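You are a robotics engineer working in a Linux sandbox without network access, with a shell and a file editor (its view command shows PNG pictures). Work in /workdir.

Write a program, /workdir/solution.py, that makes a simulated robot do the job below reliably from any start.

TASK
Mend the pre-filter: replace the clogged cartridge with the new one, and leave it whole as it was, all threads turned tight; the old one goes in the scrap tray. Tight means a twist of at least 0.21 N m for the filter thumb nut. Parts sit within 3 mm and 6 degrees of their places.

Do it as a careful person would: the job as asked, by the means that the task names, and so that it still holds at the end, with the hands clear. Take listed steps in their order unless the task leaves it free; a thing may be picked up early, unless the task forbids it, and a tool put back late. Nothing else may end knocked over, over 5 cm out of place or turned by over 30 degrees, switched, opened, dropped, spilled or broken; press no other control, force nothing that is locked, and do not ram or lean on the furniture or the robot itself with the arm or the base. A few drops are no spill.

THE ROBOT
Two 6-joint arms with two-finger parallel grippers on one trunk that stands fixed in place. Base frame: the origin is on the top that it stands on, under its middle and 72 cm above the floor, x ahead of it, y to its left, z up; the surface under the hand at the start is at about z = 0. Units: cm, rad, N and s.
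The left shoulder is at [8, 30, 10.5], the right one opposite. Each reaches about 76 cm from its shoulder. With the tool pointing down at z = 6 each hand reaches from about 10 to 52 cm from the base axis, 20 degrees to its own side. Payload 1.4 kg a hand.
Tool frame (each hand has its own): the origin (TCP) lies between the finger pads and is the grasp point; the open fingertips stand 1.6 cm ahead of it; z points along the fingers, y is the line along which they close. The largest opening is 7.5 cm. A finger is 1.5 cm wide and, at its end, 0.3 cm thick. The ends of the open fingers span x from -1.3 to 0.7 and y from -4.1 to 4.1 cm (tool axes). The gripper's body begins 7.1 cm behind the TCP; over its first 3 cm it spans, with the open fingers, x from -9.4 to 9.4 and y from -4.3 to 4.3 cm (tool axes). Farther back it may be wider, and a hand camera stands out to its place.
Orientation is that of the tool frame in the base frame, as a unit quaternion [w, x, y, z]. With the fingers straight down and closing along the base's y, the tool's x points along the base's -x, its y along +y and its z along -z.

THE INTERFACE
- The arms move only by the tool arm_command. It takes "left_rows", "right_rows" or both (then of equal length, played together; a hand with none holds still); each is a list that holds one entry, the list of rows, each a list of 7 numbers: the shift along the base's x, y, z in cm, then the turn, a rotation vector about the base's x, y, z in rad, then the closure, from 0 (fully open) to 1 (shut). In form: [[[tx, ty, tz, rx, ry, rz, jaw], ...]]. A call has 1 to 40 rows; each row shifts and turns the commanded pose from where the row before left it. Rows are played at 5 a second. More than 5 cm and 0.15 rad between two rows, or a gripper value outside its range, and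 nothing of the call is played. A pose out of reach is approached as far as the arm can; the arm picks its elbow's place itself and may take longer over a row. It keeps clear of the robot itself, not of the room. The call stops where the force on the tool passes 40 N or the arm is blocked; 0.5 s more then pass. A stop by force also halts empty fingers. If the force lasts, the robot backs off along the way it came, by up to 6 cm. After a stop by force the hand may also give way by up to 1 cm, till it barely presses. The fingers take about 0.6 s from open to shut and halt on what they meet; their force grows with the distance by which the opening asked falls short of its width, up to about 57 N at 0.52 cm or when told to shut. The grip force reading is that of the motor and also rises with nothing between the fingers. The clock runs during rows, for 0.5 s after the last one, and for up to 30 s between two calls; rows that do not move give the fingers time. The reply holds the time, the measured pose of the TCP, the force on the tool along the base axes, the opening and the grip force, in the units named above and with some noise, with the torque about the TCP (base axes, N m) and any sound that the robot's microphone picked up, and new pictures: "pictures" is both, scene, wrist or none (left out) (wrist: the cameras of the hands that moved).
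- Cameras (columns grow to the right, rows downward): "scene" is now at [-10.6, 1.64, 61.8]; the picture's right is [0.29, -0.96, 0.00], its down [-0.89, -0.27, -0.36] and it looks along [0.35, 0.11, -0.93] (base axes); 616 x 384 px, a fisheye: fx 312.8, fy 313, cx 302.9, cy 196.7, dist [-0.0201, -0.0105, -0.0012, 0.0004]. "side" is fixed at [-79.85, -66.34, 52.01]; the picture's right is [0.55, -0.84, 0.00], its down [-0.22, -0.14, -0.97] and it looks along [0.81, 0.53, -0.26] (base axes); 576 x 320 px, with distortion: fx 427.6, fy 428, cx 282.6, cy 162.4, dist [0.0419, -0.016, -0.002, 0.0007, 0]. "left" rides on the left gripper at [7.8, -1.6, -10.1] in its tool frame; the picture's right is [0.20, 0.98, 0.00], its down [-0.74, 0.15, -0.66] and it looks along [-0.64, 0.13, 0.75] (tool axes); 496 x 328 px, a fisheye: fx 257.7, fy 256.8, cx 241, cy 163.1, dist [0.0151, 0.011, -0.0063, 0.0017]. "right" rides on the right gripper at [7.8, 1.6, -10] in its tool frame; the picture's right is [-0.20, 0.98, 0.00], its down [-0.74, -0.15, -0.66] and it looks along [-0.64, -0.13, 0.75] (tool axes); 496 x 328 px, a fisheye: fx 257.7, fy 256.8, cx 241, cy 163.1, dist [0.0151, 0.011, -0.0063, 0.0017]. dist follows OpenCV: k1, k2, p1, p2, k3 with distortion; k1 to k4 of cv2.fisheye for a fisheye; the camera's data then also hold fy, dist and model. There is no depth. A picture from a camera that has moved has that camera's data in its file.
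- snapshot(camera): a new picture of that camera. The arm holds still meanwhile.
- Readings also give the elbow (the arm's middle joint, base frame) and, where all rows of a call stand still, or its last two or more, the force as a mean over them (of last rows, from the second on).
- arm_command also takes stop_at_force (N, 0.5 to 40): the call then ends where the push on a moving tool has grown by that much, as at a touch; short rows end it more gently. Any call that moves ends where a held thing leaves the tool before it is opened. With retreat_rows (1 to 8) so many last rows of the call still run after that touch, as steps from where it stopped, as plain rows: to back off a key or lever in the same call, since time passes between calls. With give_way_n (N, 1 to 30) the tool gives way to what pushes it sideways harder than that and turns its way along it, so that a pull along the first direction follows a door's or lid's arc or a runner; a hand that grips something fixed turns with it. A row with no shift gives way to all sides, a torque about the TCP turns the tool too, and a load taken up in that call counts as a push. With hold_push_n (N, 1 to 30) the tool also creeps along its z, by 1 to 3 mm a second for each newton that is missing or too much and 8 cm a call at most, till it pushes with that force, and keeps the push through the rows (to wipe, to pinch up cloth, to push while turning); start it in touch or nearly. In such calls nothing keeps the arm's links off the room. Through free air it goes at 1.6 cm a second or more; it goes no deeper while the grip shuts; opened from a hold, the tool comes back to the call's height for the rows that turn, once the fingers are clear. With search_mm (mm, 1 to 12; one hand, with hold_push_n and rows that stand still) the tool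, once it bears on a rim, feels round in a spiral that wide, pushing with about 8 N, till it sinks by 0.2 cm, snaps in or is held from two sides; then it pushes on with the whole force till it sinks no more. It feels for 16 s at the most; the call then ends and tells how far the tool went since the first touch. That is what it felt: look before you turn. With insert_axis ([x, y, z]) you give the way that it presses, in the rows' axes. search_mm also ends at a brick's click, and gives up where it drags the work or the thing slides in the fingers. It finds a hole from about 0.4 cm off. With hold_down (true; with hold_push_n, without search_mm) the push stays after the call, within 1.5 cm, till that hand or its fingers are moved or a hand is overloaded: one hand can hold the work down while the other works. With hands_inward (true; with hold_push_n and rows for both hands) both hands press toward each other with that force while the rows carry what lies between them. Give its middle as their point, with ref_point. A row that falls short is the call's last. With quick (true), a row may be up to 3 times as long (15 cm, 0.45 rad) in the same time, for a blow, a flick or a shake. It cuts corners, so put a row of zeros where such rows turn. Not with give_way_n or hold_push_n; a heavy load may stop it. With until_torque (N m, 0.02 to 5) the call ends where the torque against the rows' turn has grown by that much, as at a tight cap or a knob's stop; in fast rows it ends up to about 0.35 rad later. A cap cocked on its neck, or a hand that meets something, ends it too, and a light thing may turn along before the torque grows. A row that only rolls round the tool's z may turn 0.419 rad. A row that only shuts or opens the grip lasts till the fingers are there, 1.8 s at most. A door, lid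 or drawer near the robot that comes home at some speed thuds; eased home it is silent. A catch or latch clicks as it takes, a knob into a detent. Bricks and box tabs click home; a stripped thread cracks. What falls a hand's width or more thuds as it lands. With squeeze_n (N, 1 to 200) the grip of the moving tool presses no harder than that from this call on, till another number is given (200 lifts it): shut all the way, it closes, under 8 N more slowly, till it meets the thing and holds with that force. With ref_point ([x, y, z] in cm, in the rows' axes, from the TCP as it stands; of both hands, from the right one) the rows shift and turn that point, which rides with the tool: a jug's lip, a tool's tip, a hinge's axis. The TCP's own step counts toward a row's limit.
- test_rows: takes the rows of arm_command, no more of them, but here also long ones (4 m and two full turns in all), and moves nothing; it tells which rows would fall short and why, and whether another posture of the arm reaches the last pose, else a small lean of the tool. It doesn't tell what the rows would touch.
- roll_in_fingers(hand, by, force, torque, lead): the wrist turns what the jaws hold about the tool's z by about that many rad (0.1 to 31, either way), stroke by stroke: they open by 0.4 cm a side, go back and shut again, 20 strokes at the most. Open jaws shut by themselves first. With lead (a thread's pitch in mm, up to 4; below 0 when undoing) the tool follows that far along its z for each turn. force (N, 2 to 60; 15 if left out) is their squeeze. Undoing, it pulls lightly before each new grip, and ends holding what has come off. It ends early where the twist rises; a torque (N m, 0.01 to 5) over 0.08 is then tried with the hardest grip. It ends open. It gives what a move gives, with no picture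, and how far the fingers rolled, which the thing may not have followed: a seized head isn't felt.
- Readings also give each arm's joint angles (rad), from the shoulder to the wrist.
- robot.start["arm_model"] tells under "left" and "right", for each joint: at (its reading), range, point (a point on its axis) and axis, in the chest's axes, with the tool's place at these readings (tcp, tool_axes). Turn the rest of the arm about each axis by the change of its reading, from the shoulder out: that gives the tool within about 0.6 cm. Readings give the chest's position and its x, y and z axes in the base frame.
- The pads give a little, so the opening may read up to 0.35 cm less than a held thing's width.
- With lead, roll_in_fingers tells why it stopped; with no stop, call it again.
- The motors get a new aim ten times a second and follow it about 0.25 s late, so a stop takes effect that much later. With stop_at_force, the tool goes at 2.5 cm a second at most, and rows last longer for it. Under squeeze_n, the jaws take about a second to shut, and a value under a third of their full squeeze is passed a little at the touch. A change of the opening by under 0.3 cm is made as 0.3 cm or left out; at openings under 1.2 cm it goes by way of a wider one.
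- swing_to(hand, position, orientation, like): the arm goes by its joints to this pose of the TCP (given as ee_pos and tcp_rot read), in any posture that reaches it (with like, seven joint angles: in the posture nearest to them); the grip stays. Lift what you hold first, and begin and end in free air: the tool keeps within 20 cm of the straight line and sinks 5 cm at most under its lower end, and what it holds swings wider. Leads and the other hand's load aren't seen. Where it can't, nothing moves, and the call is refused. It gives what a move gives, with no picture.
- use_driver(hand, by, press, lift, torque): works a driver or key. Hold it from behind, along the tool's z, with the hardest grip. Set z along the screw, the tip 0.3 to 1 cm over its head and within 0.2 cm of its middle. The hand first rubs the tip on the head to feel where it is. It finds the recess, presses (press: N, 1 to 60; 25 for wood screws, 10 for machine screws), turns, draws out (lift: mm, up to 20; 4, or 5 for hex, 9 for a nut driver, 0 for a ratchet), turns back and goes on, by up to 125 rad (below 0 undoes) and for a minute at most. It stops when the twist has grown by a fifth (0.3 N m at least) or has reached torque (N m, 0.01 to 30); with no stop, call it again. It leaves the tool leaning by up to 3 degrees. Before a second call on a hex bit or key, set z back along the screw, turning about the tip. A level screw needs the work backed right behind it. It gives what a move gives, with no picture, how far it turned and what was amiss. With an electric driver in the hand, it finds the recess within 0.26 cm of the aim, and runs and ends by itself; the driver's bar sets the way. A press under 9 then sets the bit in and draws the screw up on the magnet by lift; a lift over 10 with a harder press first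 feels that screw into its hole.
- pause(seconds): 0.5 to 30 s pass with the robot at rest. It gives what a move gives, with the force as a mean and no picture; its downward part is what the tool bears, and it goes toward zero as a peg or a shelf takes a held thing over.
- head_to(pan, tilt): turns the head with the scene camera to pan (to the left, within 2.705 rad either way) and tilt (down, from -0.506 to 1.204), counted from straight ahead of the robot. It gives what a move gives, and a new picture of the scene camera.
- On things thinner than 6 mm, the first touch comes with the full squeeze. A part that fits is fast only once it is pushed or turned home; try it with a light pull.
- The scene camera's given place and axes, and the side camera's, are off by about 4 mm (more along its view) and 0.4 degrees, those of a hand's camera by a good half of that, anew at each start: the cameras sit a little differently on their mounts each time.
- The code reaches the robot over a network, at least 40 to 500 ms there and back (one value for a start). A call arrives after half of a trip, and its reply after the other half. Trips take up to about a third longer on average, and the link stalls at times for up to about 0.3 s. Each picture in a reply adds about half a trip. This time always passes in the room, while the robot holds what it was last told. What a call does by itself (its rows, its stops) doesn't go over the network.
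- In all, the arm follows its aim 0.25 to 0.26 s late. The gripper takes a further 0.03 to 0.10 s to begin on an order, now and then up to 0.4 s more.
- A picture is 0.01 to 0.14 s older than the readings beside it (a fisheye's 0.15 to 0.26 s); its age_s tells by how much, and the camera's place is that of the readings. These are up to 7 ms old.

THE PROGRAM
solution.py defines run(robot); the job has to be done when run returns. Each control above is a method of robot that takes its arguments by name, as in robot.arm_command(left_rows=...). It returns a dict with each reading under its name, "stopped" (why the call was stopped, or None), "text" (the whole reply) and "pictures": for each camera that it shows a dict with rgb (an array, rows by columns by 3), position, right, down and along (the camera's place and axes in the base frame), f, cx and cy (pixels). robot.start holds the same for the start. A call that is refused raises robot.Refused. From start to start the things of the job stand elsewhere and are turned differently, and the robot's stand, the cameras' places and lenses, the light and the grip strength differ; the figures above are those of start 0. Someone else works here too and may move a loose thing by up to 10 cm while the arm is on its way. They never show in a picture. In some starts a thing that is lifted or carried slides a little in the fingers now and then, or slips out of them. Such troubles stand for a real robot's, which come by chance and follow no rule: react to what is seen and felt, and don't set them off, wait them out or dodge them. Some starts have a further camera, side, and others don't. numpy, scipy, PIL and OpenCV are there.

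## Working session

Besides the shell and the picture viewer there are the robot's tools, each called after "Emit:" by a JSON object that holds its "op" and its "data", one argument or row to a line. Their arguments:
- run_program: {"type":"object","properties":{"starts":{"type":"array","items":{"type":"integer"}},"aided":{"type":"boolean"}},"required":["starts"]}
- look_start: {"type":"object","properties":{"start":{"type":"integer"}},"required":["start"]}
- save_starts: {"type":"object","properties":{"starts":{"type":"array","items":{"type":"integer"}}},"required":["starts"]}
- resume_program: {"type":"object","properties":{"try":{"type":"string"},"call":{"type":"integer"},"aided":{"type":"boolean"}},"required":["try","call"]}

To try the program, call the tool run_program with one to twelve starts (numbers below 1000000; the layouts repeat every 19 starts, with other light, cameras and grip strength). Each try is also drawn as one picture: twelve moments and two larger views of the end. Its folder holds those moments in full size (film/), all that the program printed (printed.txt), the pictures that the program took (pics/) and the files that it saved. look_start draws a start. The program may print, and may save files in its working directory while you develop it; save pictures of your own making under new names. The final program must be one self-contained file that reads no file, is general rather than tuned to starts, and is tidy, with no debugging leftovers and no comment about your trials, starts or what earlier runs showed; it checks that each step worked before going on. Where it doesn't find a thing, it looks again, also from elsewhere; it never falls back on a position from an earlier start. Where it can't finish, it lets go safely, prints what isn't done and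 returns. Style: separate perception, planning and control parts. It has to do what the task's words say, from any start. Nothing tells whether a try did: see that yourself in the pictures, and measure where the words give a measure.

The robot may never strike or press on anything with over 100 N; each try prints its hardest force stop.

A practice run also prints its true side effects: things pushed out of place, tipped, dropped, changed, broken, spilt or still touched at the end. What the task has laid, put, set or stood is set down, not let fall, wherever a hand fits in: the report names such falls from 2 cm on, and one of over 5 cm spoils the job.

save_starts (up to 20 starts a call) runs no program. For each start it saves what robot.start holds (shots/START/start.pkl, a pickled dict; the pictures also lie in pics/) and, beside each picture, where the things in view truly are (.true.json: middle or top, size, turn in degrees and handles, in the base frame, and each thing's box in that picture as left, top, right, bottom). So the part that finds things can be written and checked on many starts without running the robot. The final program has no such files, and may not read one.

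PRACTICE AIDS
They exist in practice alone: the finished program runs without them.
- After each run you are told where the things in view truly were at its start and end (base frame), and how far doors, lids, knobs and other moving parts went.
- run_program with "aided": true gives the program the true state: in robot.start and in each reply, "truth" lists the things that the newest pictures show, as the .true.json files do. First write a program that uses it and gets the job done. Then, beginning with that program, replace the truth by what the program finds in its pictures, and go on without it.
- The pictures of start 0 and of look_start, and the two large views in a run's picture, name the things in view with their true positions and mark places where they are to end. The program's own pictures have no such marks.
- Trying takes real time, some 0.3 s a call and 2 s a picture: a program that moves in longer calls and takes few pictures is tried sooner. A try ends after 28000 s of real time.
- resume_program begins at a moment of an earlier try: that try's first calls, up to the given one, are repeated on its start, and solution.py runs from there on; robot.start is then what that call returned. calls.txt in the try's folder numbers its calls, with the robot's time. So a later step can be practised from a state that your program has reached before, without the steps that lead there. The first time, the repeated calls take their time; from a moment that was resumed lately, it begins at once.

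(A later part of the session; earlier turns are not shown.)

Emit:
{"op": "run_program", "data": {
  "starts": [25,29,32,36,20,23,26,30,31,35,24,37],
  "aided": true
}}

```text
start 25: the program ran to its end; ended at 864 s after 498 calls; force stops 0; side effects: none; picture: runs/017_start25/film.png
truly, at the start (base frame, cm): water filter base middle [9.6, 14.1, 6.6], turned -82.0 degrees; new cartridge middle [19.8, 29.8, 3.5], turned -89.0 degrees; cartridge seal middle [9.6, 14.1, 9.6], turned -82.0 degrees; filter barrel middle [9.6, 14.1, 6.6], turned -82.0 degrees; filter cover middle [9.6, 14.1, 10.3], turned -82.0 degrees; filter thumb nut middle [9.6, 14.1, 11.7], turned -82.0 degrees; rod cap middle [9.6, 14.1, 13.3], turned -82.0 degrees; clogged cartridge middle [9.6, 14.1, 6.0], turned -82.0 degrees; scrap tray top [23.0, -18.9, 0.4], turned -87.0 degrees; scrap tray middle [23.0, -18.9, 1.3], turned -87.0 degrees; blue cartridge tray middle [19.8, 29.8, 1.1], turned -89.0 degrees; water filter leaflet middle [48.1, -5.1, 13.3], turned -92.0 degrees; flat batteries drawer middle [67.7, 18.8, 30.4], slid to 0.0 (shut 0.0, open 9.0); coat buttons drawer middle [67.7, 18.8, 37.0], slid to 0.0 (shut 0.0, open 9.0); spare pegs drawer middle [67.7, 9.6, 30.4], slid to 0.0 (shut 0.0, open 9.0); tap washers drawer middle [67.7, 9.6, 37.0], slid to 0.0 (shut 0.0, open 9.0)
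truly, at the end (base frame, cm): water filter base middle [9.7, 14.1, 6.6], turned -82.0 degrees; new cartridge middle [9.7, 14.0, 6.0], turned 151.0 degrees; cartridge seal middle [9.7, 14.1, 9.6], turned -84.0 degrees; filter barrel middle [9.6, 14.1, 6.6], turned -84.0 degrees; filter cover middle [9.7, 14.0, 10.3], turned -67.0 degrees; filter thumb nut middle [9.7, 14.1, 11.7], turned -31.0 degrees; rod cap middle [9.7, 14.1, 13.3], turned -85.0 degrees; clogged cartridge middle [22.3, -17.9, 3.4], turned -132.0 degrees; scrap tray top [23.0, -18.9, 0.4], turned -87.0 degrees; blue cartridge tray middle [19.8, 29.8, 1.1], turned -89.0 degrees; scrap tray middle [23.0, -18.9, 1.3], turned -87.0 degrees
truly, parts that move: flat batteries drawer slides from 0 (shut) to 90 (open) mm: 0 at the start, 0 to 0 on the way, 0 at the end; coat buttons drawer slides from 0 (shut) to 90 (open) mm: 0 at the start, 0 to 0 on the way, 0 at the end; spare pegs drawer slides from 0 (shut) to 90 (open) mm: 0 at the start, 0 to 0 on the way, 0 at the end; tap washers drawer slides from 0 (shut) to 90 (open) mm: 0 at the start, 0 to 0 on the way, 0 at the end
one
      #435 stroke t=782.6 [ 9.71 14.23 13.  ] w 2.74 T 0.05 undone 2.8
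      #436 stroke t=784.8 [ 9.54 13.99 12.99] w 4.54 T -0.03 undone 0.2
   #436 t=784.8 settle [ 9.57 14.03 12.95] 0.08 -> None err [-0.33 -0.44  0.37]
   #442 t=790.9 shut 50 -> None w 2.88
   #457 t=806.1 tighten -2.21 -1.00 -> (True -1.50) -6 5 -3 3 6 1 1 1 4 21 24 25 26 26 28 28 27 33 28 28 33 27 36 34
== #460 t=808.1 mount cap
      #462 fit r2.5 d [-0.04  0.06 -0.06] s0.90 n26
   #462 t=813.2 locate_part cap -> None [26.17 13.61 -0.13] vs truth(rel) [ 0.96 -0.18 -1.27] mm tilt 0
   grip cap pitch 0.10 turn 0.00 from [26.17 13.61 -0.13] to [ 9.57 14.03 12.4 ]
   #466 t=817.5 settle [26.17 13.61  1.77] 0.12 -> None err [-0.92 -0.33  0.03]
   #467 t=819.5 shut 30.00 -> None w 1.73
   #468 t=821.7 pick cap ([ 9.57 14.03 12.4 ] 1.50) -> None [ 0.17 -0.    1.83] w 1.73
      #471 fit r2.5 d [-0.04 -0.07 -0.01] s0.91 n153
   #471 t=827.1 locate_filter  -> None [ 9.58 14.    0.  ] true [ 9.7 14.1  0. ]
   #474 t=830.5 feel [ 9.57 14.02 15.74] 0.10 1.00 -> False moved [ 0.01 -0.2  -0.17] F [-0.4, -2.5, 2.4] w 1.73
      #475 peck level 7.1 off [ 0.19 -0.06] drift [ 0.06 -0.07] F [0.0, -0.9, 1.5] w 1.73
   #475 t=832.5 trim [ 9.57 14.02 15.64] -> None err [-0.06 -0.07  0.13] F 1.5 bias [-2.26  6.46 -6.17  2.7  -1.42 -4.58]
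      #476 peck level -1.4 off [0.67 3.39] drift [ 0.36 -0.04] F [1.0, -1.1, 8.4] w 1.73
      held fit d [-0.21 -0.16 -0.12] turn [ 0.   -0.06  0.  ] s0.73 n29
   #478 t=837.5 measure_grasp 0.03 -> None [ 0.18 -0.02  1.7 ] w 1.73 vs truth(rel) [0.55 1.47 0.02] mm tilt 1
      #479 peck level -5.4 off [-0.97  0.14] drift [-0.63  0.07] F [0.2, -1.1, 3.8] w 1.69
   #480 t=841.4 feel [ 9.59 14.04 14.11] 0.50 1.20 -> True moved [-0.13  0.69  1.42] F [-0.2, -2.0, 7.7] w 1.69
   #480 t=841.4 slide_down  -> None rest 1.4 off [-0.1   0.87]
      #482 t=843.6 arm_command  heard: snap
   #486 t=848.2 release  -> None ['new', 'sea', 'bar', 'cov', 'thu', 'cap'] [ 22.23 -18.04   0.  ]
== #487 t=848.2 check 
      #489 fit r2.5 d [ 0.01 -0.03 -0.03] s0.80 n186
   #489 t=850.5 locate_filter  -> None [ 9.57 14.04  0.  ] true [ 9.7 14.1  0. ]
      #492 fit r0.5 d [ 0.01 -0.02 -0.05] s0.86 n79
      #495 fit r0.5 d [0.01 0.08 0.  ] s0.62 n35
The filter is whole and tight, with the new cartridge in it.
== #496 t=855.5 leave 
== #496 t=855.5 recover 
   #497 t=857.5 recover  -> None ['new', 'sea', 'bar', 'cov', 'thu', 'cap'] {'clo': array([ 22.23, -18.04,   0.  ])}
calls 499 time 863.6

start 29: the program ran to its end; ended at 1009 s after 555 calls; force stops 0; side effects: none; picture: runs/017_start29/film.png
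truly, at the start (base frame, cm): water filter base middle [15.0, 17.7, 6.6], turned -21.0 degrees; new cartridge middle [17.8, 44.0, 3.5], turned -71.0 degrees; filter barrel middle [15.0, 17.7, 6.6], turned -21.0 degrees; filter cover middle [15.0, 17.7, 10.3], turned -21.0 degrees; filter thumb nut middle [15.0, 17.7, 11.7], turned -21.0 degrees; rod cap middle [15.0, 17.7, 13.3], turned -21.0 degrees; clogged cartridge middle [15.0, 17.7, 6.0], turned -21.0 degrees; scrap tray top [20.5, 0.0, 0.4], turned -90.0 degrees; water filter leaflet middle [41.8, 23.3, 13.3], turned -81.0 degrees; blue cartridge tray middle [17.8, 44.0, 1.1], turned -71.0 degrees; scrap tray middle [20.5, 0.0, 1.3], turned -90.0 degrees; white linen tray middle [49.5, -14.0, -18.2], turned -90.0 degrees; massager frame middle [22.5, -14.0, -16.2], turned -90.0 degrees; spare pegs drawer middle [67.7, 29.6, 30.4], slid to 0.0 (shut 0.0, open 9.0); rubber bands drawer middle [67.7, 20.4, 30.4], slid to 0.0 (shut 0.0, open 9.0); flat batteries drawer middle [67.7, 38.8, 30.4], slid to 0.0 (shut 0.0, open 9.0)
truly, at the end (base frame, cm): water filter base middle [15.0, 17.7, 6.6], turned -21.0 degrees; new cartridge middle [15.0, 17.8, 6.0], turned 173.0 degrees; filter barrel middle [15.1, 17.8, 6.6], turned -23.0 degrees; filter cover middle [15.1, 17.8, 10.3], turned -27.0 degrees; filter thumb nut middle [15.0, 17.7, 11.7], turned 116.0 degrees; rod cap middle [15.0, 17.7, 13.3], turned -21.0 degrees; clogged cartridge middle [19.7, 1.0, 3.4], turned -57.0 degrees; scrap tray top [20.5, 0.0, 0.4], turned -90.0 degrees; blue cartridge tray middle [17.8, 43.9, 1.1], turned -71.0 degrees; water filter leaflet middle [41.8, 23.3, 13.3], turned -81.0 degrees
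truly, parts that move: spare pegs drawer slides from 0 (shut) to 90 (open) mm: 0 at the start, 0 to 0 on the way, 0 at the end; rubber bands drawer slides from 0 (shut) to 90 (open) mm: 0 at the start, 0 to 0 on the way, 0 at the end; flat batteries drawer slides from 0 (shut) to 90 (open) mm: 0 at the start, 0 to 0 on the way, 0 at the end; tap washers drawer slides from 0 (shut) to 90 (open) mm: 0 at the start, 0 to 0 on the way, 0 at the end
4 T 0.08 undone -1.4
      #500 stroke t=931.9 [15.29 17.58 12.9 ] w 4.64 T 0.0 undone -1.7
   #503 t=934.5 settle [15.19 17.58 12.95] 0.08 -> None err [ 1.05  0.41 -0.36]
   #509 t=941.5 shut 50 -> None w 2.7
   #513 t=945.9 tighten 0.08 -0.58 -> (True -0.81) 32 32 34 26 17 6 -2 -2 -4 8 0 4 1 1 4 4 3 4 0 8 16 34 36 36
== #516 t=948.0 mount cap
      #518 fit r2.5 d [ 0.04  0.04 -0.06] s0.92 n26
   #518 t=953.3 locate_part cap -> None [10.59  2.36  0.08] vs truth(rel) [-2.07 -1.27  0.82] mm tilt 0
   grip cap pitch 0.20 turn 0.00 from [10.59  2.36  0.08] to [15.19 17.58 12.4 ]
   #522 t=958.3 settle [10.59  2.36  1.98] 0.12 -> None err [-0.82  0.56  0.41]
   #523 t=960.4 shut 30.00 -> None w 1.7
   #524 t=962.7 pick cap ([15.19 17.58 12.4 ] 1.50) -> None [0.32 0.01 1.84] w 1.7
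      #527 fit r2.5 d [-0.09 -0.01 -0.01] s0.87 n160
   #527 t=967.5 locate_filter  -> None [15.2  17.61  0.  ] true [15.  17.7  0. ]
   #530 t=971.1 feel [15.18 17.65 15.77] 0.10 1.00 -> False moved [ 0.28  0.31 -0.61] F [0.2, -0.8, 0.8] w 1.7
      #531 peck level 7.4 off [-0.29  0.2 ] drift [-0.28  0.29] F [1.5, -1.2, 2.0] w 1.7
   #531 t=973.2 trim [15.18 17.65 15.67] -> None err [0.07 0.4  0.39] F 2.0 bias [-2.21  4.75 -2.69 -2.18 -0.83 -4.47]
      #532 peck level -1.5 off [0.33 3.79] drift [-0.06  0.3 ] F [0.9, 0.3, 9.7] w 1.7
      held fit d [-0.09 -0.03 -0.03] turn [0.   0.02 0.  ] s0.71 n28
   #534 t=978.5 measure_grasp 0.03 -> None [0.3  0.01 1.7 ] w 1.7 vs truth(rel) [-1.08 -0.53  0.9 ] mm tilt 0
      #535 peck level 0.1 off [0.41 0.07] drift [0.02 0.4 ] F [0.9, 0.0, 9.6] w 1.7
      #536 peck level -5.3 off [-1.26 -0.53] drift [-0.02  0.07] F [1.1, -0.6, 3.3] w 1.7
   #537 t=985.8 feel [15.06 17.71 14.12] 0.50 1.20 -> True moved [0.05 0.   1.49] F [0.7, -0.3, 9.6] w 1.7
   #537 t=985.8 slide_down  -> None rest 1.5 off [-1.03  0.47]
      #539 t=988.1 arm_command  heard: snap
   #543 t=993.3 release  -> None ['new', 'sea', 'bar', 'cov', 'thu', 'cap'] [19.87  0.62  0.  ]
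== #544 t=993.3 check 
      #546 fit r2.5 d [ 0.04 -0.09 -0.06] s0.85 n180
   #546 t=995.9 locate_filter  -> None [15.17 17.6   0.  ] true [15.  17.7  0. ]
      #549 fit r0.5 d [-0.02  0.   -0.03] s0.90 n90
      #552 fit r0.5 d [-0.05  0.   -0.1 ] s0.71 n37
The filter is whole and tight, with the new cartridge in it.
== #553 t=1001.4 leave 
== #553 t=1001.4 recover 
   #554 t=1003.6 recover  -> None ['new', 'sea', 'bar', 'cov', 'thu', 'cap'] {'clo': array([19.87,  0.62,  0.  ])}
calls 556 time 1009.0

start 32: the program ran to its end; ended at 956 s after 524 calls; force stops 0; side effects: none; picture: runs/017_start32/film.png
truly, at the start (base frame, cm): water filter base middle [16.0, 5.7, 6.6], turned -77.0 degrees; new cartridge middle [18.8, 24.6, 3.5], turned -93.0 degrees; filter barrel middle [16.0, 5.7, 6.6], turned -77.0 degrees; filter cover middle [16.0, 5.7, 10.3], turned -77.0 degrees; filter thumb nut middle [16.0, 5.7, 11.7], turned -77.0 degrees; rod cap middle [16.0, 5.7, 13.3], turned -77.0 degrees; clogged cartridge middle [16.0, 5.7, 6.0], turned -77.0 degrees; scrap tray top [20.5, -20.0, 0.4], turned -90.0 degrees; blue cartridge tray middle [18.8, 24.6, 1.1], turned -93.0 degrees; scrap tray middle [20.5, -20.0, 1.3], turned -90.0 degrees; water filter leaflet middle [44.1, -0.7, 13.3], turned -78.0 degrees; flat batteries drawer middle [67.7, 18.8, 30.4], slid to 0.0 (shut 0.0, open 9.0); spare pegs drawer middle [67.7, 9.6, 30.4], slid to 0.0 (shut 0.0, open 9.0); odds and ends drawer middle [67.7, -8.8, 30.4], slid to 0.0 (shut 0.0, open 9.0); coat buttons drawer middle [67.7, 18.8, 37.0], slid to 0.0 (shut 0.0, open 9.0); rechargeable battery middle [66.3, -10.5, 38.1], turned 90.0 degrees
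truly, at the end (base frame, cm): water filter base middle [16.0, 5.7, 6.6], turned -77.0 degrees; new cartridge middle [16.0, 5.7, 6.0], turned 153.0 degrees; filter barrel middle [15.9, 5.7, 6.6], turned -80.0 degrees; filter cover middle [15.9, 5.7, 10.3], turned -82.0 degrees; filter thumb nut middle [16.0, 5.7, 11.7], turned -35.0 degrees; rod cap middle [16.0, 5.7, 13.3], turned -78.0 degrees; clogged cartridge middle [19.7, -18.9, 3.4], turned -85.0 degrees; scrap tray top [20.5, -20.0, 0.4], turned -90.0 degrees; blue cartridge tray middle [18.8, 24.6, 1.1], turned -93.0 degrees; scrap tray middle [20.5, -20.0, 1.3], turned -90.0 degrees
truly, parts that move: flat batteries drawer slides from 0 (shut) to 90 (open) mm: 0 at the start, 0 to 0 on the way, 0 at the end; spare pegs drawer slides from 0 (shut) to 90 (open) mm: 0 at the start, 0 to 0 on the way, 0 at the end; odds and ends drawer slides from 0 (shut) to 90 (open) mm: 0 at the start, 0 to 0 on the way, 0 at the end; coat buttons drawer slides from 0 (shut) to 90 (open) mm: 0 at the start, 0 to 0 on the way, 0 at the end; spare batteries drawer slides from 0 (shut) to 90 (open) mm: 0 at the start, 0 to 0 on the way, 0 at the end
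he measured one
      #449 stroke t=852.5 [15.64  5.7  12.87] w 2.73 T 0.11 undone 2.8
      #450 stroke t=855.2 [15.72  5.67 12.97] w 4.62 T -0.01 undone -0.6
   #453 t=858.0 settle [15.81  5.72 12.95] 0.08 -> None err [-1.01 -0.3   0.04]
   #459 t=865.3 shut 50 -> None w 2.89
   #482 t=890.8 tighten -2.85 -0.84 -> (True -1.54) 10 17 20 25 24 22 26 26 28 23 24 28 31 32 31 31 32 38 30 28 33 35 33 34
== #485 t=893.0 mount cap
      #487 fit r2.5 d [-0.1  -0.03 -0.03] s0.92 n26
   #487 t=899.7 locate_part cap -> None [30.9  28.02 -0.08] vs truth(rel) [ 1.85 -0.01 -0.79] mm tilt 0
   grip cap pitch 0.10 turn 0.00 from [30.9  28.02 -0.08] to [15.81  5.72 12.4 ]
   #491 t=904.5 settle [30.9  28.02  1.82] 0.12 -> None err [-0.71 -0.66 -0.22]
   #492 t=906.7 shut 30.00 -> None w 1.7
   #493 t=909.0 pick cap ([15.81  5.72 12.4 ] 1.50) -> None [ 0.15 -0.    1.79] w 1.7
      #496 fit r2.5 d [ 0.01  0.08 -0.01] s0.91 n136
   #496 t=915.2 locate_filter  -> None [15.82  5.72  0.  ] true [16.   5.7  0. ]
   #499 t=918.6 feel [15.81  5.75 15.69] 0.10 1.00 -> False moved [-1.15 -1.04 -0.31] F [0.8, -2.8, 1.2] w 1.7
      #500 peck level 8.2 off [ 0.17 -0.78] drift [ 0.16 -0.69] F [1.6, -1.4, 1.1] w 1.7
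   #500 t=920.8 trim [15.81  5.75 15.59] -> None err [-0.58 -0.4   1.19] F 1.1 bias [ 0.27 -2.35  3.84 -4.45  1.24 -0.07]
      #501 peck level -0.9 off [0.59 2.31] drift [ 0.12 -1.15] F [0.8, -2.4, 7.5] w 1.7
      held fit d [ 0.69 -0.03 -0.09] turn [0.03 0.03 0.  ] s0.80 n26
   #503 t=926.2 measure_grasp 0.03 -> None [ 0.07 -0.01  1.71] w 1.7 vs truth(rel) [0.66 0.91 0.95] mm tilt 1
      #504 peck level -5.4 off [-0.32  0.31] drift [-0.3 -0.8] F [1.5, -3.2, 4.2] w 1.7
   #505 t=930.4 feel [15.89  5.87 14.11] 0.50 1.20 -> True moved [-0.9  -0.03  1.39] F [1.4, -2.7, 5.4] w 1.7
   #505 t=930.4 slide_down  -> None rest 1.4 off [0.22 0.21]
      #508 t=934.1 arm_command  heard: snap
   #512 t=939.1 release  -> None ['new', 'sea', 'bar', 'cov', 'thu', 'cap'] [ 19.44 -18.86   0.  ]
== #513 t=939.1 check 
      #515 fit r2.5 d [-0.09  0.03  0.01] s0.84 n170
   #515 t=941.8 locate_filter  -> None [15.8   5.73  0.  ] true [16.   5.7  0. ]
      #518 fit r0.5 d [-0.06  0.01 -0.02] s0.80 n70
      #521 fit r0.5 d [ 0. -0. -0.] s0.79 n34
The filter is whole and tight, with the new cartridge in it.
== #522 t=947.4 leave 
== #522 t=947.4 recover 
   #523 t=949.7 recover  -> None ['new', 'sea', 'bar', 'cov', 'thu', 'cap'] {'clo': array([ 19.44, -18.86,   0.  ])}
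calls 525 time 955.7

start 36: the program ran to its end; ended at 1032 s after 534 calls; force stops 0; side effects: none; picture: runs/017_start36/film.png
truly, at the start (base frame, cm): water filter base middle [18.7, 2.7, 6.6], turned -75.0 degrees; new cartridge middle [20.5, 30.0, 3.5], turned -90.0 degrees; filter barrel middle [18.7, 2.7, 6.6], turned -75.0 degrees; filter cover middle [18.7, 2.7, 10.3], turned -75.0 degrees; filter thumb nut middle [18.7, 2.7, 11.7], turned -75.0 degrees; rod cap middle [18.7, 2.7, 13.3], turned -75.0 degrees; clogged cartridge middle [18.7, 2.7, 6.0], turned -75.0 degrees; scrap tray top [20.5, -20.0, 0.4], turned -90.0 degrees; blue cartridge tray middle [20.5, 30.0, 1.1], turned -90.0 degrees; scrap tray middle [20.5, -20.0, 1.3], turned -90.0 degrees; water filter leaflet middle [44.6, 1.2, 13.3], turned -94.0 degrees; flat batteries drawer middle [67.7, 18.8, 30.4], slid to 0.0 (shut 0.0, open 9.0); odds and ends drawer middle [67.7, -8.8, 30.4], slid to 0.0 (shut 0.0, open 9.0); spare pegs drawer middle [67.7, 9.6, 30.4], slid to 0.0 (shut 0.0, open 9.0); coat buttons drawer middle [67.7, 18.8, 37.0], slid to 0.0 (shut 0.0, open 9.0); rechargeable battery middle [66.3, -10.5, 38.1], turned 90.0 degrees
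truly, at the end (base frame, cm): water filter base middle [18.7, 2.7, 6.6], turned -76.0 degrees; new cartridge middle [18.8, 2.6, 6.0], turned 137.0 degrees; filter barrel middle [18.6, 2.7, 6.6], turned -80.0 degrees; filter cover middle [18.7, 2.6, 10.3], turned -84.0 degrees; filter thumb nut middle [18.7, 2.7, 11.7], turned -32.0 degrees; rod cap middle [18.7, 2.7, 13.3], turned -75.0 degrees; clogged cartridge middle [20.0, -19.0, 3.4], turned -85.0 degrees; scrap tray top [20.5, -20.0, 0.4], turned -90.0 degrees; blue cartridge tray middle [20.5, 30.0, 1.1], turned -90.0 degrees; scrap tray middle [20.5, -20.0, 1.3], turned -90.0 degrees
truly, parts that move: flat batteries drawer slides from 0 (shut) to 90 (open) mm: 0 at the start, 0 to 0 on the way, 0 at the end; odds and ends drawer slides from 0 (shut) to 90 (open) mm: 0 at the start, 0 to 0 on the way, 0 at the end; spare pegs drawer slides from 0 (shut) to 90 (open) mm: 0 at the start, 0 to 0 on the way, 0 at the end; coat buttons drawer slides from 0 (shut) to 90 (open) mm: 0 at the start, 0 to 0 on the way, 0 at the end; spare batteries drawer slides from 0 (shut) to 90 (open) mm: 0 at the start, 0 to 0 on the way, 0 at the end
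ne
      #473 stroke t=940.8 [18.83  2.53 12.92] w 2.91 T 0.1 undone -1.1
      #474 stroke t=943.2 [18.88  2.66 12.92] w 4.59 T 0.08 undone -1.2
   #475 t=944.2 settle [18.87  2.55 12.95] 0.08 -> None err [0.35 0.51 0.41]
   #481 t=952.0 shut 50 -> None w 2.82
   #491 t=964.0 tighten 0.57 -0.78 -> (True -1.16) 28 28 -4 0 -17 10 8 3 5 9 4 4 4 13 25 30 34 32 36 33 34 33 38 36
== #494 t=966.4 mount cap
      #496 fit r2.5 d [-0.04 -0.04 -0.05] s0.92 n26
   #496 t=972.2 locate_part cap -> None [23.71 18.68 -0.05] vs truth(rel) [-1.53  1.28 -0.51] mm tilt 0
   grip cap pitch 0.00 turn 0.00 from [23.71 18.68 -0.05] to [18.87  2.55 12.4 ]
   #500 t=977.1 settle [23.71 18.68  1.85] 0.12 -> None err [0.42 0.01 0.07]
   #501 t=979.3 shut 30.00 -> None w 1.71
   #502 t=981.7 pick cap ([18.87  2.55 12.4 ] 1.50) -> None [-0.04 -0.01  1.78] w 1.71
      #505 fit r2.5 d [-0.07 -0.04 -0.06] s0.88 n127
   #505 t=987.3 locate_filter  -> None [18.87  2.52  0.  ] true [18.7  2.7  0. ]
   #508 t=991.0 feel [18.85  2.55 15.68] 0.10 1.00 -> False moved [-0.1  -0.29 -1.13] F [0.4, -3.4, 2.3] w 1.71
      #509 peck level 7.0 off [0.58 0.1 ] drift [0.57 0.05] F [2.5, -3.8, 2.0] w 1.71
   #509 t=993.1 trim [18.85  2.55 15.58] -> None err [ 0.28 -0.49 -0.05] F 2.0 bias [ 0.1  -4.85  0.36 -0.5   2.52  0.22]
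      #510 peck level -1.1 off [0.03 3.33] drift [-0.39 -0.15] F [2.0, -3.1, 6.7] w 1.71
      held fit d [-1.08  0.03 -0.11] turn [-0.03 -0.31  0.  ] s0.75 n27
   #512 t=998.7 measure_grasp 0.03 -> None [ 0.07 -0.    1.68] w 1.71 vs truth(rel) [-0.89  1.35  0.23] mm tilt 0
      #513 peck level -5.4 off [-0.68  0.57] drift [-1.06  0.36] F [2.2, -3.9, 2.6] w 1.71
   #514 t=1003.0 feel [18.93  2.41 14.08] 0.50 1.20 -> True moved [-0.34  1.15  1.12] F [1.2, -3.4, 5.5] w 1.71
   #514 t=1003.0 slide_down  -> None rest 1.1 off [0.06 0.75]
      #518 t=1008.4 arm_command  heard: snap
   #522 t=1013.8 release  -> None ['new', 'sea', 'bar', 'cov', 'thu', 'cap'] [ 20.15 -19.1    0.  ]
== #523 t=1013.8 check 
      #525 fit r2.5 d [-0.04  0.03 -0.02] s0.84 n168
   #525 t=1016.7 locate_filter  -> None [18.86  2.54  0.  ] true [18.7  2.7  0. ]
      #528 fit r0.5 d [-0.01 -0.03 -0.05] s0.90 n70
      #531 fit r0.5 d [-0.    0.04  0.03] s0.79 n34
The filter is whole and tight, with the new cartridge in it.
== #532 t=1023.0 leave 
== #532 t=1023.0 recover 
   #533 t=1025.5 recover  -> None ['new', 'sea', 'bar', 'cov', 'thu', 'cap'] {'clo': array([ 20.15, -19.1 ,   0.  ])}
calls 535 time 1031.6

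start 20: the program ran to its end; ended at 956 s after 522 calls; force stops 0; side effects: none; picture: runs/017_start20/film.png
truly, at the start (base frame, cm): water filter base middle [19.3, -18.1, 6.6], turned -123.0 degrees; new cartridge middle [18.0, 4.0, 3.5], turned -109.0 degrees; filter barrel middle [19.3, -18.1, 6.6], turned -123.0 degrees; filter cover middle [19.3, -18.1, 10.3], turned -123.0 degrees; filter thumb nut middle [19.3, -18.1, 11.7], turned -123.0 degrees; rod cap middle [19.3, -18.1, 13.3], turned -123.0 degrees; clogged cartridge middle [19.3, -18.1, 6.0], turned -123.0 degrees; scrap tray top [20.5, -40.0, 0.4], turned -90.0 degrees; water filter leaflet middle [41.0, -20.2, 13.3], turned -93.0 degrees; scrap tray middle [20.5, -40.0, 1.3], turned -90.0 degrees; blue cartridge tray middle [18.0, 4.0, 1.1], turned -109.0 degrees; odds and ends drawer middle [67.7, -28.8, 30.4], slid to 0.0 (shut 0.0, open 9.0); rubber bands drawer middle [67.7, -19.6, 30.4], slid to 0.0 (shut 0.0, open 9.0); spare batteries drawer middle [67.7, -28.8, 37.0], slid to 0.0 (shut 0.0, open 9.0)
truly, at the end (base frame, cm): water filter base middle [19.3, -18.1, 6.6], turned -123.0 degrees; new cartridge middle [19.3, -18.0, 6.0], turned -113.0 degrees; filter barrel middle [19.3, -18.1, 6.6], turned -177.0 degrees; filter cover middle [19.3, -18.1, 10.3], turned -127.0 degrees; filter thumb nut middle [19.3, -18.1, 11.7], turned -60.0 degrees; rod cap middle [19.3, -18.1, 13.3], turned -123.0 degrees; clogged cartridge middle [19.4, -39.1, 3.4], turned 178.0 degrees; scrap tray top [20.5, -40.0, 0.4], turned -90.0 degrees; scrap tray middle [20.5, -40.0, 1.3], turned -90.0 degrees; water filter leaflet middle [41.0, -20.2, 13.3], turned -93.0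 degrees
truly, parts that move: odds and ends drawer slides from 0 (shut) to 90 (open) mm: 0 at the start, 0 to 0 on the way, 0 at the end; rubber bands drawer slides from 0 (shut) to 90 (open) mm: 0 at the start, 0 to 0 on the way, 0 at the end; spare batteries drawer slides from 0 (shut) to 90 (open) mm: 0 at the start, 0 to 0 on the way, 0 at the end; hose washers drawer slides from 0 (shut) to 90 (open) mm: 0 at the start, 0 to 0 on the way, 0 at the end
 [ 19.31 -18.    12.93] w 2.74 T 0.06 undone 2.8
      #450 stroke t=860.8 [ 19.58 -18.02  12.89] w 4.65 T -0.09 undone 0.1
   #452 t=862.6 settle [ 19.39 -18.05  12.95] 0.08 -> None err [ 0.32  0.35 -0.2 ]
   #458 t=869.4 shut 50 -> None w 2.88
   #480 t=893.7 tighten -0.19 1.08 -> (True 0.40) 7 6 25 26 28 28 22 30 27 30 28 25 28 33 28 34 34 37 35 30 33 33 37 37
== #483 t=895.9 mount cap
      #485 fit r2.5 d [-0.01 -0.07 -0.08] s0.93 n26
   #485 t=901.7 locate_part cap -> None [10.34 -4.39  0.04] vs truth(rel) [-2.5   1.59  0.41] mm tilt 0
   grip cap pitch 0.10 turn 0.00 from [10.34 -4.39  0.04] to [ 19.39 -18.05  12.4 ]
   #490 t=907.3 settle [10.34 -4.39  1.94] 0.12 -> None err [-0.52  0.23 -0.25]
   #491 t=909.4 shut 30.00 -> None w 1.68
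   #492 t=911.7 pick cap ([ 19.39 -18.05  12.4 ] 1.50) -> None [ 0.21 -0.01  1.86] w 1.68
      #495 fit r2.5 d [ 0.03 -0.04 -0.02] s0.87 n160
   #495 t=917.4 locate_filter  -> None [ 19.4  -18.02   0.  ] true [ 19.3 -18.1   0. ]
   #498 t=921.0 feel [ 19.41 -18.01  15.77] 0.10 1.00 -> False moved [ 0.45  0.71 -1.82] F [0.7, 0.0, 1.6] w 1.68
      #499 peck level 7.2 off [0.22 0.5 ] drift [0.27 0.43] F [3.5, 1.0, 2.2] w 1.68
   #499 t=923.0 trim [ 19.41 -18.01  15.67] -> None err [-0.08  0.5   0.19] F 2.2 bias [ 0.39 -3.76  1.21 -4.18 -0.61 -0.57]
      #500 peck level -1.2 off [0.97 4.08] drift [0.4  0.57] F [1.4, 0.8, 8.8] w 1.68
      held fit d [ 0.23  0.11 -0.09] turn [-0.01  0.01  0.  ] s0.71 n27
   #502 t=928.3 measure_grasp 0.03 -> None [0.17 0.   1.76] w 1.68 vs truth(rel) [-0.97 -0.05  0.48] mm tilt 0
      #503 peck level -5.9 off [-0.48  0.02] drift [-0.2   0.56] F [1.7, 0.0, 2.5] w 1.68
   #504 t=932.6 feel [ 19.41 -18.1   14.17] 0.50 1.20 -> True moved [-0.69  0.26  0.85] F [2.7, 0.8, 7.5] w 1.68
   #504 t=932.6 slide_down  -> None rest 0.9 off [-0.31 -0.14]
      #506 t=935.0 arm_command  heard: snap
   #510 t=940.0 release  -> None ['new', 'sea', 'bar', 'cov', 'thu', 'cap'] [ 19.46 -39.26   0.37]
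== #511 t=940.0 check 
      #513 fit r2.5 d [-0.09 -0.04 -0.02] s0.84 n174
   #513 t=942.8 locate_filter  -> None [ 19.35 -18.02   0.  ] true [ 19.3 -18.1   0. ]
      #516 fit r0.5 d [-0.05  0.   -0.02] s0.79 n75
      #519 fit r0.5 d [-0.06  0.   -0.01] s0.77 n34
The filter is whole and tight, with the new cartridge in it.
== #520 t=948.5 leave 
== #520 t=948.5 recover 
   #521 t=950.9 recover  -> None ['new', 'sea', 'bar', 'cov', 'thu', 'cap'] {'clo': array([ 19.46, -39.26,   0.37])}
calls 523 time 955.9

start 23: the program ran to its end; ended at 919 s after 521 calls; force stops 0; side effects: none; picture: runs/017_start23/film.png
truly, at the start (base frame, cm): water filter base middle [24.0, 31.3, 6.6], turned 154.0 degrees; new cartridge middle [12.1, 5.8, 3.5], turned 77.0 degrees; cartridge seal middle [24.0, 31.3, 9.6], turned 154.0 degrees; filter barrel middle [24.0, 31.3, 6.6], turned 154.0 degrees; filter cover middle [24.0, 31.3, 10.3], turned 154.0 degrees; filter thumb nut middle [24.0, 31.3, 11.7], turned 154.0 degrees; rod cap middle [24.0, 31.3, 13.3], turned 154.0 degrees; clogged cartridge middle [24.0, 31.3, 6.0], turned 154.0 degrees; scrap tray top [9.5, 50.0, 0.4], turned 90.0 degrees; blue cartridge tray middle [12.1, 5.8, 1.1], turned 77.0 degrees; scrap tray middle [9.5, 50.0, 1.3], turned 90.0 degrees
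truly, at the end (base frame, cm): water filter base middle [24.0, 31.3, 6.6], turned 154.0 degrees; new cartridge middle [23.9, 31.3, 6.0], turned 161.0 degrees; cartridge seal middle [24.0, 31.3, 9.6], turned 157.0 degrees; filter barrel middle [23.9, 31.4, 6.6], turned 152.0 degrees; filter cover middle [24.0, 31.3, 10.3], turned 150.0 degrees; filter thumb nut middle [24.0, 31.3, 11.7], turned -146.0 degrees; rod cap middle [24.0, 31.3, 13.3], turned 156.0 degrees; clogged cartridge middle [8.8, 49.1, 3.4], turned -126.0 degrees; scrap tray top [9.5, 50.0, 0.4], turned 90.0 degrees; scrap tray middle [9.5, 50.0, 1.3], turned 90.0 degrees; water filter leaflet middle [-14.7, 31.6, 13.3], turned 82.0 degrees
easured one
      #451 stroke t=831.1 [24.05 31.11 12.94] w 2.82 T 0.03 undone 2.8
      #452 stroke t=833.3 [24.16 31.18 12.95] w 4.62 T -0.04 undone 0.0
   #452 t=833.3 settle [24.12 31.15 12.95] 0.08 -> None err [0.38 0.29 0.05]
   #458 t=839.7 shut 50 -> None w 2.88
   #480 t=862.3 tighten -0.96 0.41 -> (True -0.26) 6 9 21 21 24 26 26 27 22 32 28 27 31 31 32 32 34 35 34 36 35 34 36 37
== #483 t=864.6 mount cap
      #485 fit r2.5 d [-0.02  0.03 -0.07] s0.90 n26
   #485 t=870.2 locate_part cap -> None [24.81 48.02 -0.09] vs truth(rel) [-2.07  0.67 -0.94] mm tilt 0
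   grip cap pitch 0.10 turn 0.00 from [24.81 48.02 -0.09] to [24.12 31.15 12.4 ]
   #489 t=874.5 settle [24.81 48.02  1.81] 0.12 -> None err [-0.35 -0.23  1.09]
   #490 t=876.6 shut 30.00 -> None w 1.68
   #491 t=878.8 pick cap ([24.12 31.15 12.4 ] 1.50) -> None [0.2  0.01 1.84] w 1.68
      #494 fit r2.5 d [-0.03 -0.01  0.06] s0.69 n134
   #494 t=884.3 locate_filter  -> None [24.11 31.17  0.  ] true [24.  31.3  0. ]
   #497 t=887.6 feel [24.12 31.17 15.75] 0.10 1.00 -> False moved [-0.5  -0.53 -0.99] F [1.9, -0.3, 1.9] w 1.68
      #498 peck level 6.8 off [-0.1  -0.93] drift [-0.1  -0.82] F [3.0, 1.3, 2.4] w 1.68
   #498 t=889.7 trim [24.12 31.17 15.65] -> None err [-0.04 -0.83 -0.25] F 2.4 bias [ 0.21  2.14 -1.97 -1.89 -1.8  -0.36]
      #499 peck level -1.6 off [1.58 2.96] drift [ 1.12 -0.54] F [1.7, 0.2, 6.9] w 1.68
      held fit d [-0.37 -0.13 -0.05] turn [ 0.   -0.03  0.  ] s0.53 n27
   #501 t=894.8 measure_grasp 0.03 -> None [ 0.21 -0.01  1.68] w 1.68 vs truth(rel) [ 0.22 -0.35  0.81] mm tilt 1
      #502 peck level -5.5 off [-1.1  -0.52] drift [-0.05 -0.99] F [2.1, 0.4, 3.3] w 1.68
   #503 t=898.7 feel [24.04 31.23 14.1 ] 0.50 1.20 -> True moved [-0.17 -0.95  1.18] F [1.8, 1.0, 7.5] w 1.68
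   #503 t=898.7 slide_down  -> None rest 1.2 off [-1.07 -0.52]
      #505 t=900.9 arm_command  heard: snap
   #509 t=905.6 release  -> None ['new', 'sea', 'bar', 'cov', 'thu', 'cap'] [ 8.67 49.08  0.24]
== #510 t=905.6 check 
      #512 fit r2.5 d [ 0.11 -0.01 -0.1 ] s0.77 n171
   #512 t=908.0 locate_filter  -> None [24.11 31.16  0.  ] true [24.  31.3  0. ]
      #515 fit r0.5 d [ 0.03  0.06 -0.03] s0.65 n71
      #518 fit r0.5 d [ 0.18  0.02 -0.2 ] s0.81 n34
The filter is whole and tight, with the new cartridge in it.
== #519 t=913.1 leave 
== #519 t=913.1 recover 
   #520 t=915.2 recover  -> None ['new', 'sea', 'bar', 'cov', 'thu', 'cap'] {'clo': array([ 8.67, 49.08,  0.24])}
calls 522 time 918.8

start 26: the program ran to its end; ended at 977 s after 587 calls; force stops 0; side effects: none; picture: runs/017_start26/film.png
truly, at the start (base frame, cm): water filter base middle [18.2, -4.3, 6.6], turned -136.0 degrees; new cartridge middle [16.5, 19.3, 3.5], turned -82.0 degrees; filter barrel middle [18.2, -4.3, 6.6], turned -136.0 degrees; filter cover middle [18.2, -4.3, 10.3], turned -136.0 degrees; filter thumb nut middle [18.2, -4.3, 11.7], turned -136.0 degrees; rod cap middle [18.2, -4.3, 13.3], turned -136.0 degrees; clogged cartridge middle [18.2, -4.3, 6.0], turned -136.0 degrees; scrap tray top [21.7, -24.3, 0.4], turned -85.0 degrees; scrap tray middle [21.7, -24.3, 1.3], turned -85.0 degrees; water filter leaflet middle [42.1, -5.6, 13.3], turned -94.0 degrees; blue cartridge tray middle [16.5, 19.3, 1.1], turned -82.0 degrees; flat batteries drawer middle [67.7, 13.8, 30.4], slid to 0.0 (shut 0.0, open 9.0); white linen tray middle [49.5, -39.0, -18.2], turned -90.0 degrees; coat buttons drawer middle [67.7, 13.8, 37.0], slid to 0.0 (shut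 0.0, open 9.0); spare pegs drawer middle [67.7, 4.6, 30.4], slid to 0.0 (shut 0.0, open 9.0); odds and ends drawer middle [67.7, -13.8, 30.4], slid to 0.0 (shut 0.0, open 9.0)
truly, at the end (base frame, cm): water filter base middle [18.2, -4.3, 6.6], turned -136.0 degrees; new cartridge middle [18.1, -4.3, 6.0], turned -94.0 degrees; filter barrel middle [18.2, -4.2, 6.6], turned -136.0 degrees; filter cover middle [18.1, -4.2, 10.3], turned -115.0 degrees; filter thumb nut middle [18.2, -4.3, 11.7], turned -82.0 degrees; rod cap middle [18.2, -4.3, 13.3], turned -138.0 degrees; clogged cartridge middle [20.6, -24.8, 3.4], turned -135.0 degrees; scrap tray top [21.7, -24.3, 0.4], turned -85.0 degrees; scrap tray middle [21.7, -24.3, 1.3], turned -85.0 degrees; blue cartridge tray middle [16.4, 19.3, 1.1], turned -82.0 degrees
truly, parts that move: flat batteries drawer slides from 0 (shut) to 90 (open) mm: 0 at the start, 0 to 0 on the way, 0 at the end; coat buttons drawer slides from 0 (shut) to 90 (open) mm: 0 at the start, 0 to 0 on the way, 0 at the end; spare pegs drawer slides from 0 (shut) to 90 (open) mm: 0 at the start, 0 to 0 on the way, 0 at the end; odds and ends drawer slides from 0 (shut) to 90 (open) mm: 0 at the start, 0 to 0 on the way, 0 at the end
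troke t=880.2 [18.26 -4.07 12.86] w 4.62 T -0.01 undone -0.6
   #517 t=882.5 settle [18.25 -4.03 12.95] 0.08 -> None err [-0.17 -0.64  0.21]
   #523 t=888.8 shut 50 -> None w 2.88
   #543 t=908.4 tighten -0.59 1.48 -> (True 0.85) 4 4 5 8 23 24 20 24 22 24 24 25 26 26 25 27 31 28 28 34 34 32 35 38
== #546 t=910.2 mount cap
      #548 fit r2.5 d [ 0.03 -0.03 -0.03] s0.94 n26
   #548 t=918.4 locate_part cap -> None [ 30.38 -36.08   0.05] vs truth(rel) [-0.7  -2.56  0.46] mm tilt 0
   grip cap pitch 0.10 turn 0.00 from [ 30.38 -36.08   0.05] to [18.25 -4.03 12.4 ]
   #552 t=922.6 settle [ 30.38 -36.08   1.95] 0.12 -> None err [-0.21 -0.9   0.47]
   #553 t=924.6 shut 30.00 -> None w 1.67
   #554 t=926.8 pick cap ([18.25 -4.03 12.4 ] 1.50) -> None [0.21 0.01 1.85] w 1.67
      #557 fit r2.5 d [ 0.09 -0.09 -0.01] s0.89 n157
   #557 t=934.4 locate_filter  -> None [18.27 -4.03  0.  ] true [18.2 -4.3  0. ]
   #560 t=937.4 feel [18.28 -4.01 15.76] 0.10 1.00 -> False moved [ 1.08 -0.48  0.32] F [2.2, 3.6, 2.4] w 1.68
      #561 peck level 7.6 off [ 0.56 -0.55] drift [ 0.51 -0.45] F [1.9, 3.2, 2.2] w 1.68
   #561 t=939.3 trim [18.28 -4.01 15.66] -> None err [0.62 0.27 0.64] F 2.2 bias [ 2.61 -2.38  2.3  -4.99  1.45  3.16]
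      #562 peck level -1.0 off [0.23 4.05] drift [-0.32  0.6 ] F [2.1, 2.5, 6.0] w 1.68
      held fit d [-0.92 -0.1  -0.15] turn [-0.   -0.06  0.  ] s0.89 n27
   #564 t=944.4 measure_grasp 0.03 -> None [0.29 0.   1.75] w 1.68 vs truth(rel) [-0.36 -0.31 -0.35] mm tilt 0
      #565 peck level -0.2 off [ 0.92 -0.3 ] drift [0.27 0.34] F [2.6, 2.9, 5.3] w 1.68
      #566 peck level -5.6 off [-1.1  0.2] drift [-0.33  0.44] F [2.0, 3.4, 3.6] w 1.68
   #567 t=951.5 feel [18.3  -4.   14.17] 0.50 1.20 -> True moved [-0.84 -0.31  1.17] F [2.5, 2.4, 6.2] w 1.68
   #567 t=951.5 slide_down  -> None rest 1.2 off [-0.81 -0.89]
      #571 t=956.0 arm_command  heard: snap
   #575 t=960.5 release  -> None ['new', 'sea', 'bar', 'cov', 'thu', 'cap'] [ 20.59 -24.76   0.41]
== #576 t=960.5 check 
      #578 fit r2.5 d [ 0.02 -0.06 -0.03] s0.87 n166
   #578 t=962.9 locate_filter  -> None [18.26 -4.06  0.  ] true [18.2 -4.3  0. ]
      #581 fit r0.5 d [-0.   -0.01 -0.  ] s0.86 n71
      #584 fit r0.5 d [ 0.   -0.05 -0.02] s0.79 n34
The filter is whole and tight, with the new cartridge in it.
== #585 t=967.5 leave 
== #585 t=967.5 recover 
   #586 t=969.9 recover  -> None ['new', 'sea', 'bar', 'cov', 'thu', 'cap'] {'clo': array([ 20.59, -24.76,   0.41])}
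calls 588 time 977.0

start 30: the program ran to its end; ended at 1004 s after 586 calls; force stops 0; side effects: none; picture: runs/017_start30/film.png
truly, at the start (base frame, cm): water filter base middle [18.5, 1.8, 6.6], turned -95.0 degrees; new cartridge middle [19.9, 19.7, 3.5], turned -91.0 degrees; cartridge seal middle [18.5, 1.8, 9.6], turned -95.0 degrees; filter barrel middle [18.5, 1.8, 6.6], turned -95.0 degrees; filter cover middle [18.5, 1.8, 10.3], turned -95.0 degrees; filter thumb nut middle [18.5, 1.8, 11.7], turned -95.0 degrees; rod cap middle [18.5, 1.8, 13.3], turned -95.0 degrees; clogged cartridge middle [18.5, 1.8, 6.0], turned -95.0 degrees; scrap tray top [25.8, -28.5, 0.4], turned -99.0 degrees; water filter leaflet middle [49.1, -12.3, 13.3], turned -89.0 degrees; scrap tray middle [25.8, -28.5, 1.3], turned -99.0 degrees; blue cartridge tray middle [19.9, 19.7, 1.1], turned -91.0 degrees; odds and ends drawer middle [67.7, -18.8, 30.4], slid to 0.0 (shut 0.0, open 9.0); rubber bands drawer middle [67.7, -9.6, 30.4], slid to 0.0 (shut 0.0, open 9.0); rechargeable battery middle [64.2, 10.5, 31.5], turned 90.0 degrees; rechargeable battery middle [66.3, -20.5, 38.1], turned 90.0 degrees
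truly, at the end (base frame, cm): water filter base middle [18.5, 1.8, 6.6], turned -95.0 degrees; new cartridge middle [18.5, 1.8, 6.0], turned -166.0 degrees; cartridge seal middle [18.5, 1.8, 9.6], turned -87.0 degrees; filter barrel middle [18.5, 1.7, 6.6], turned -97.0 degrees; filter cover middle [18.5, 1.8, 10.3], turned -107.0 degrees; filter thumb nut middle [18.5, 1.8, 11.7], turned -42.0 degrees; rod cap middle [18.5, 1.8, 13.3], turned -93.0 degrees; clogged cartridge middle [25.4, -27.8, 3.4], turned -97.0 degrees; scrap tray top [25.8, -28.5, 0.4], turned -99.0 degrees; scrap tray middle [25.8, -28.5, 1.3], turned -99.0 degrees; blue cartridge tray middle [19.9, 19.7, 1.1], turned -91.0 degrees
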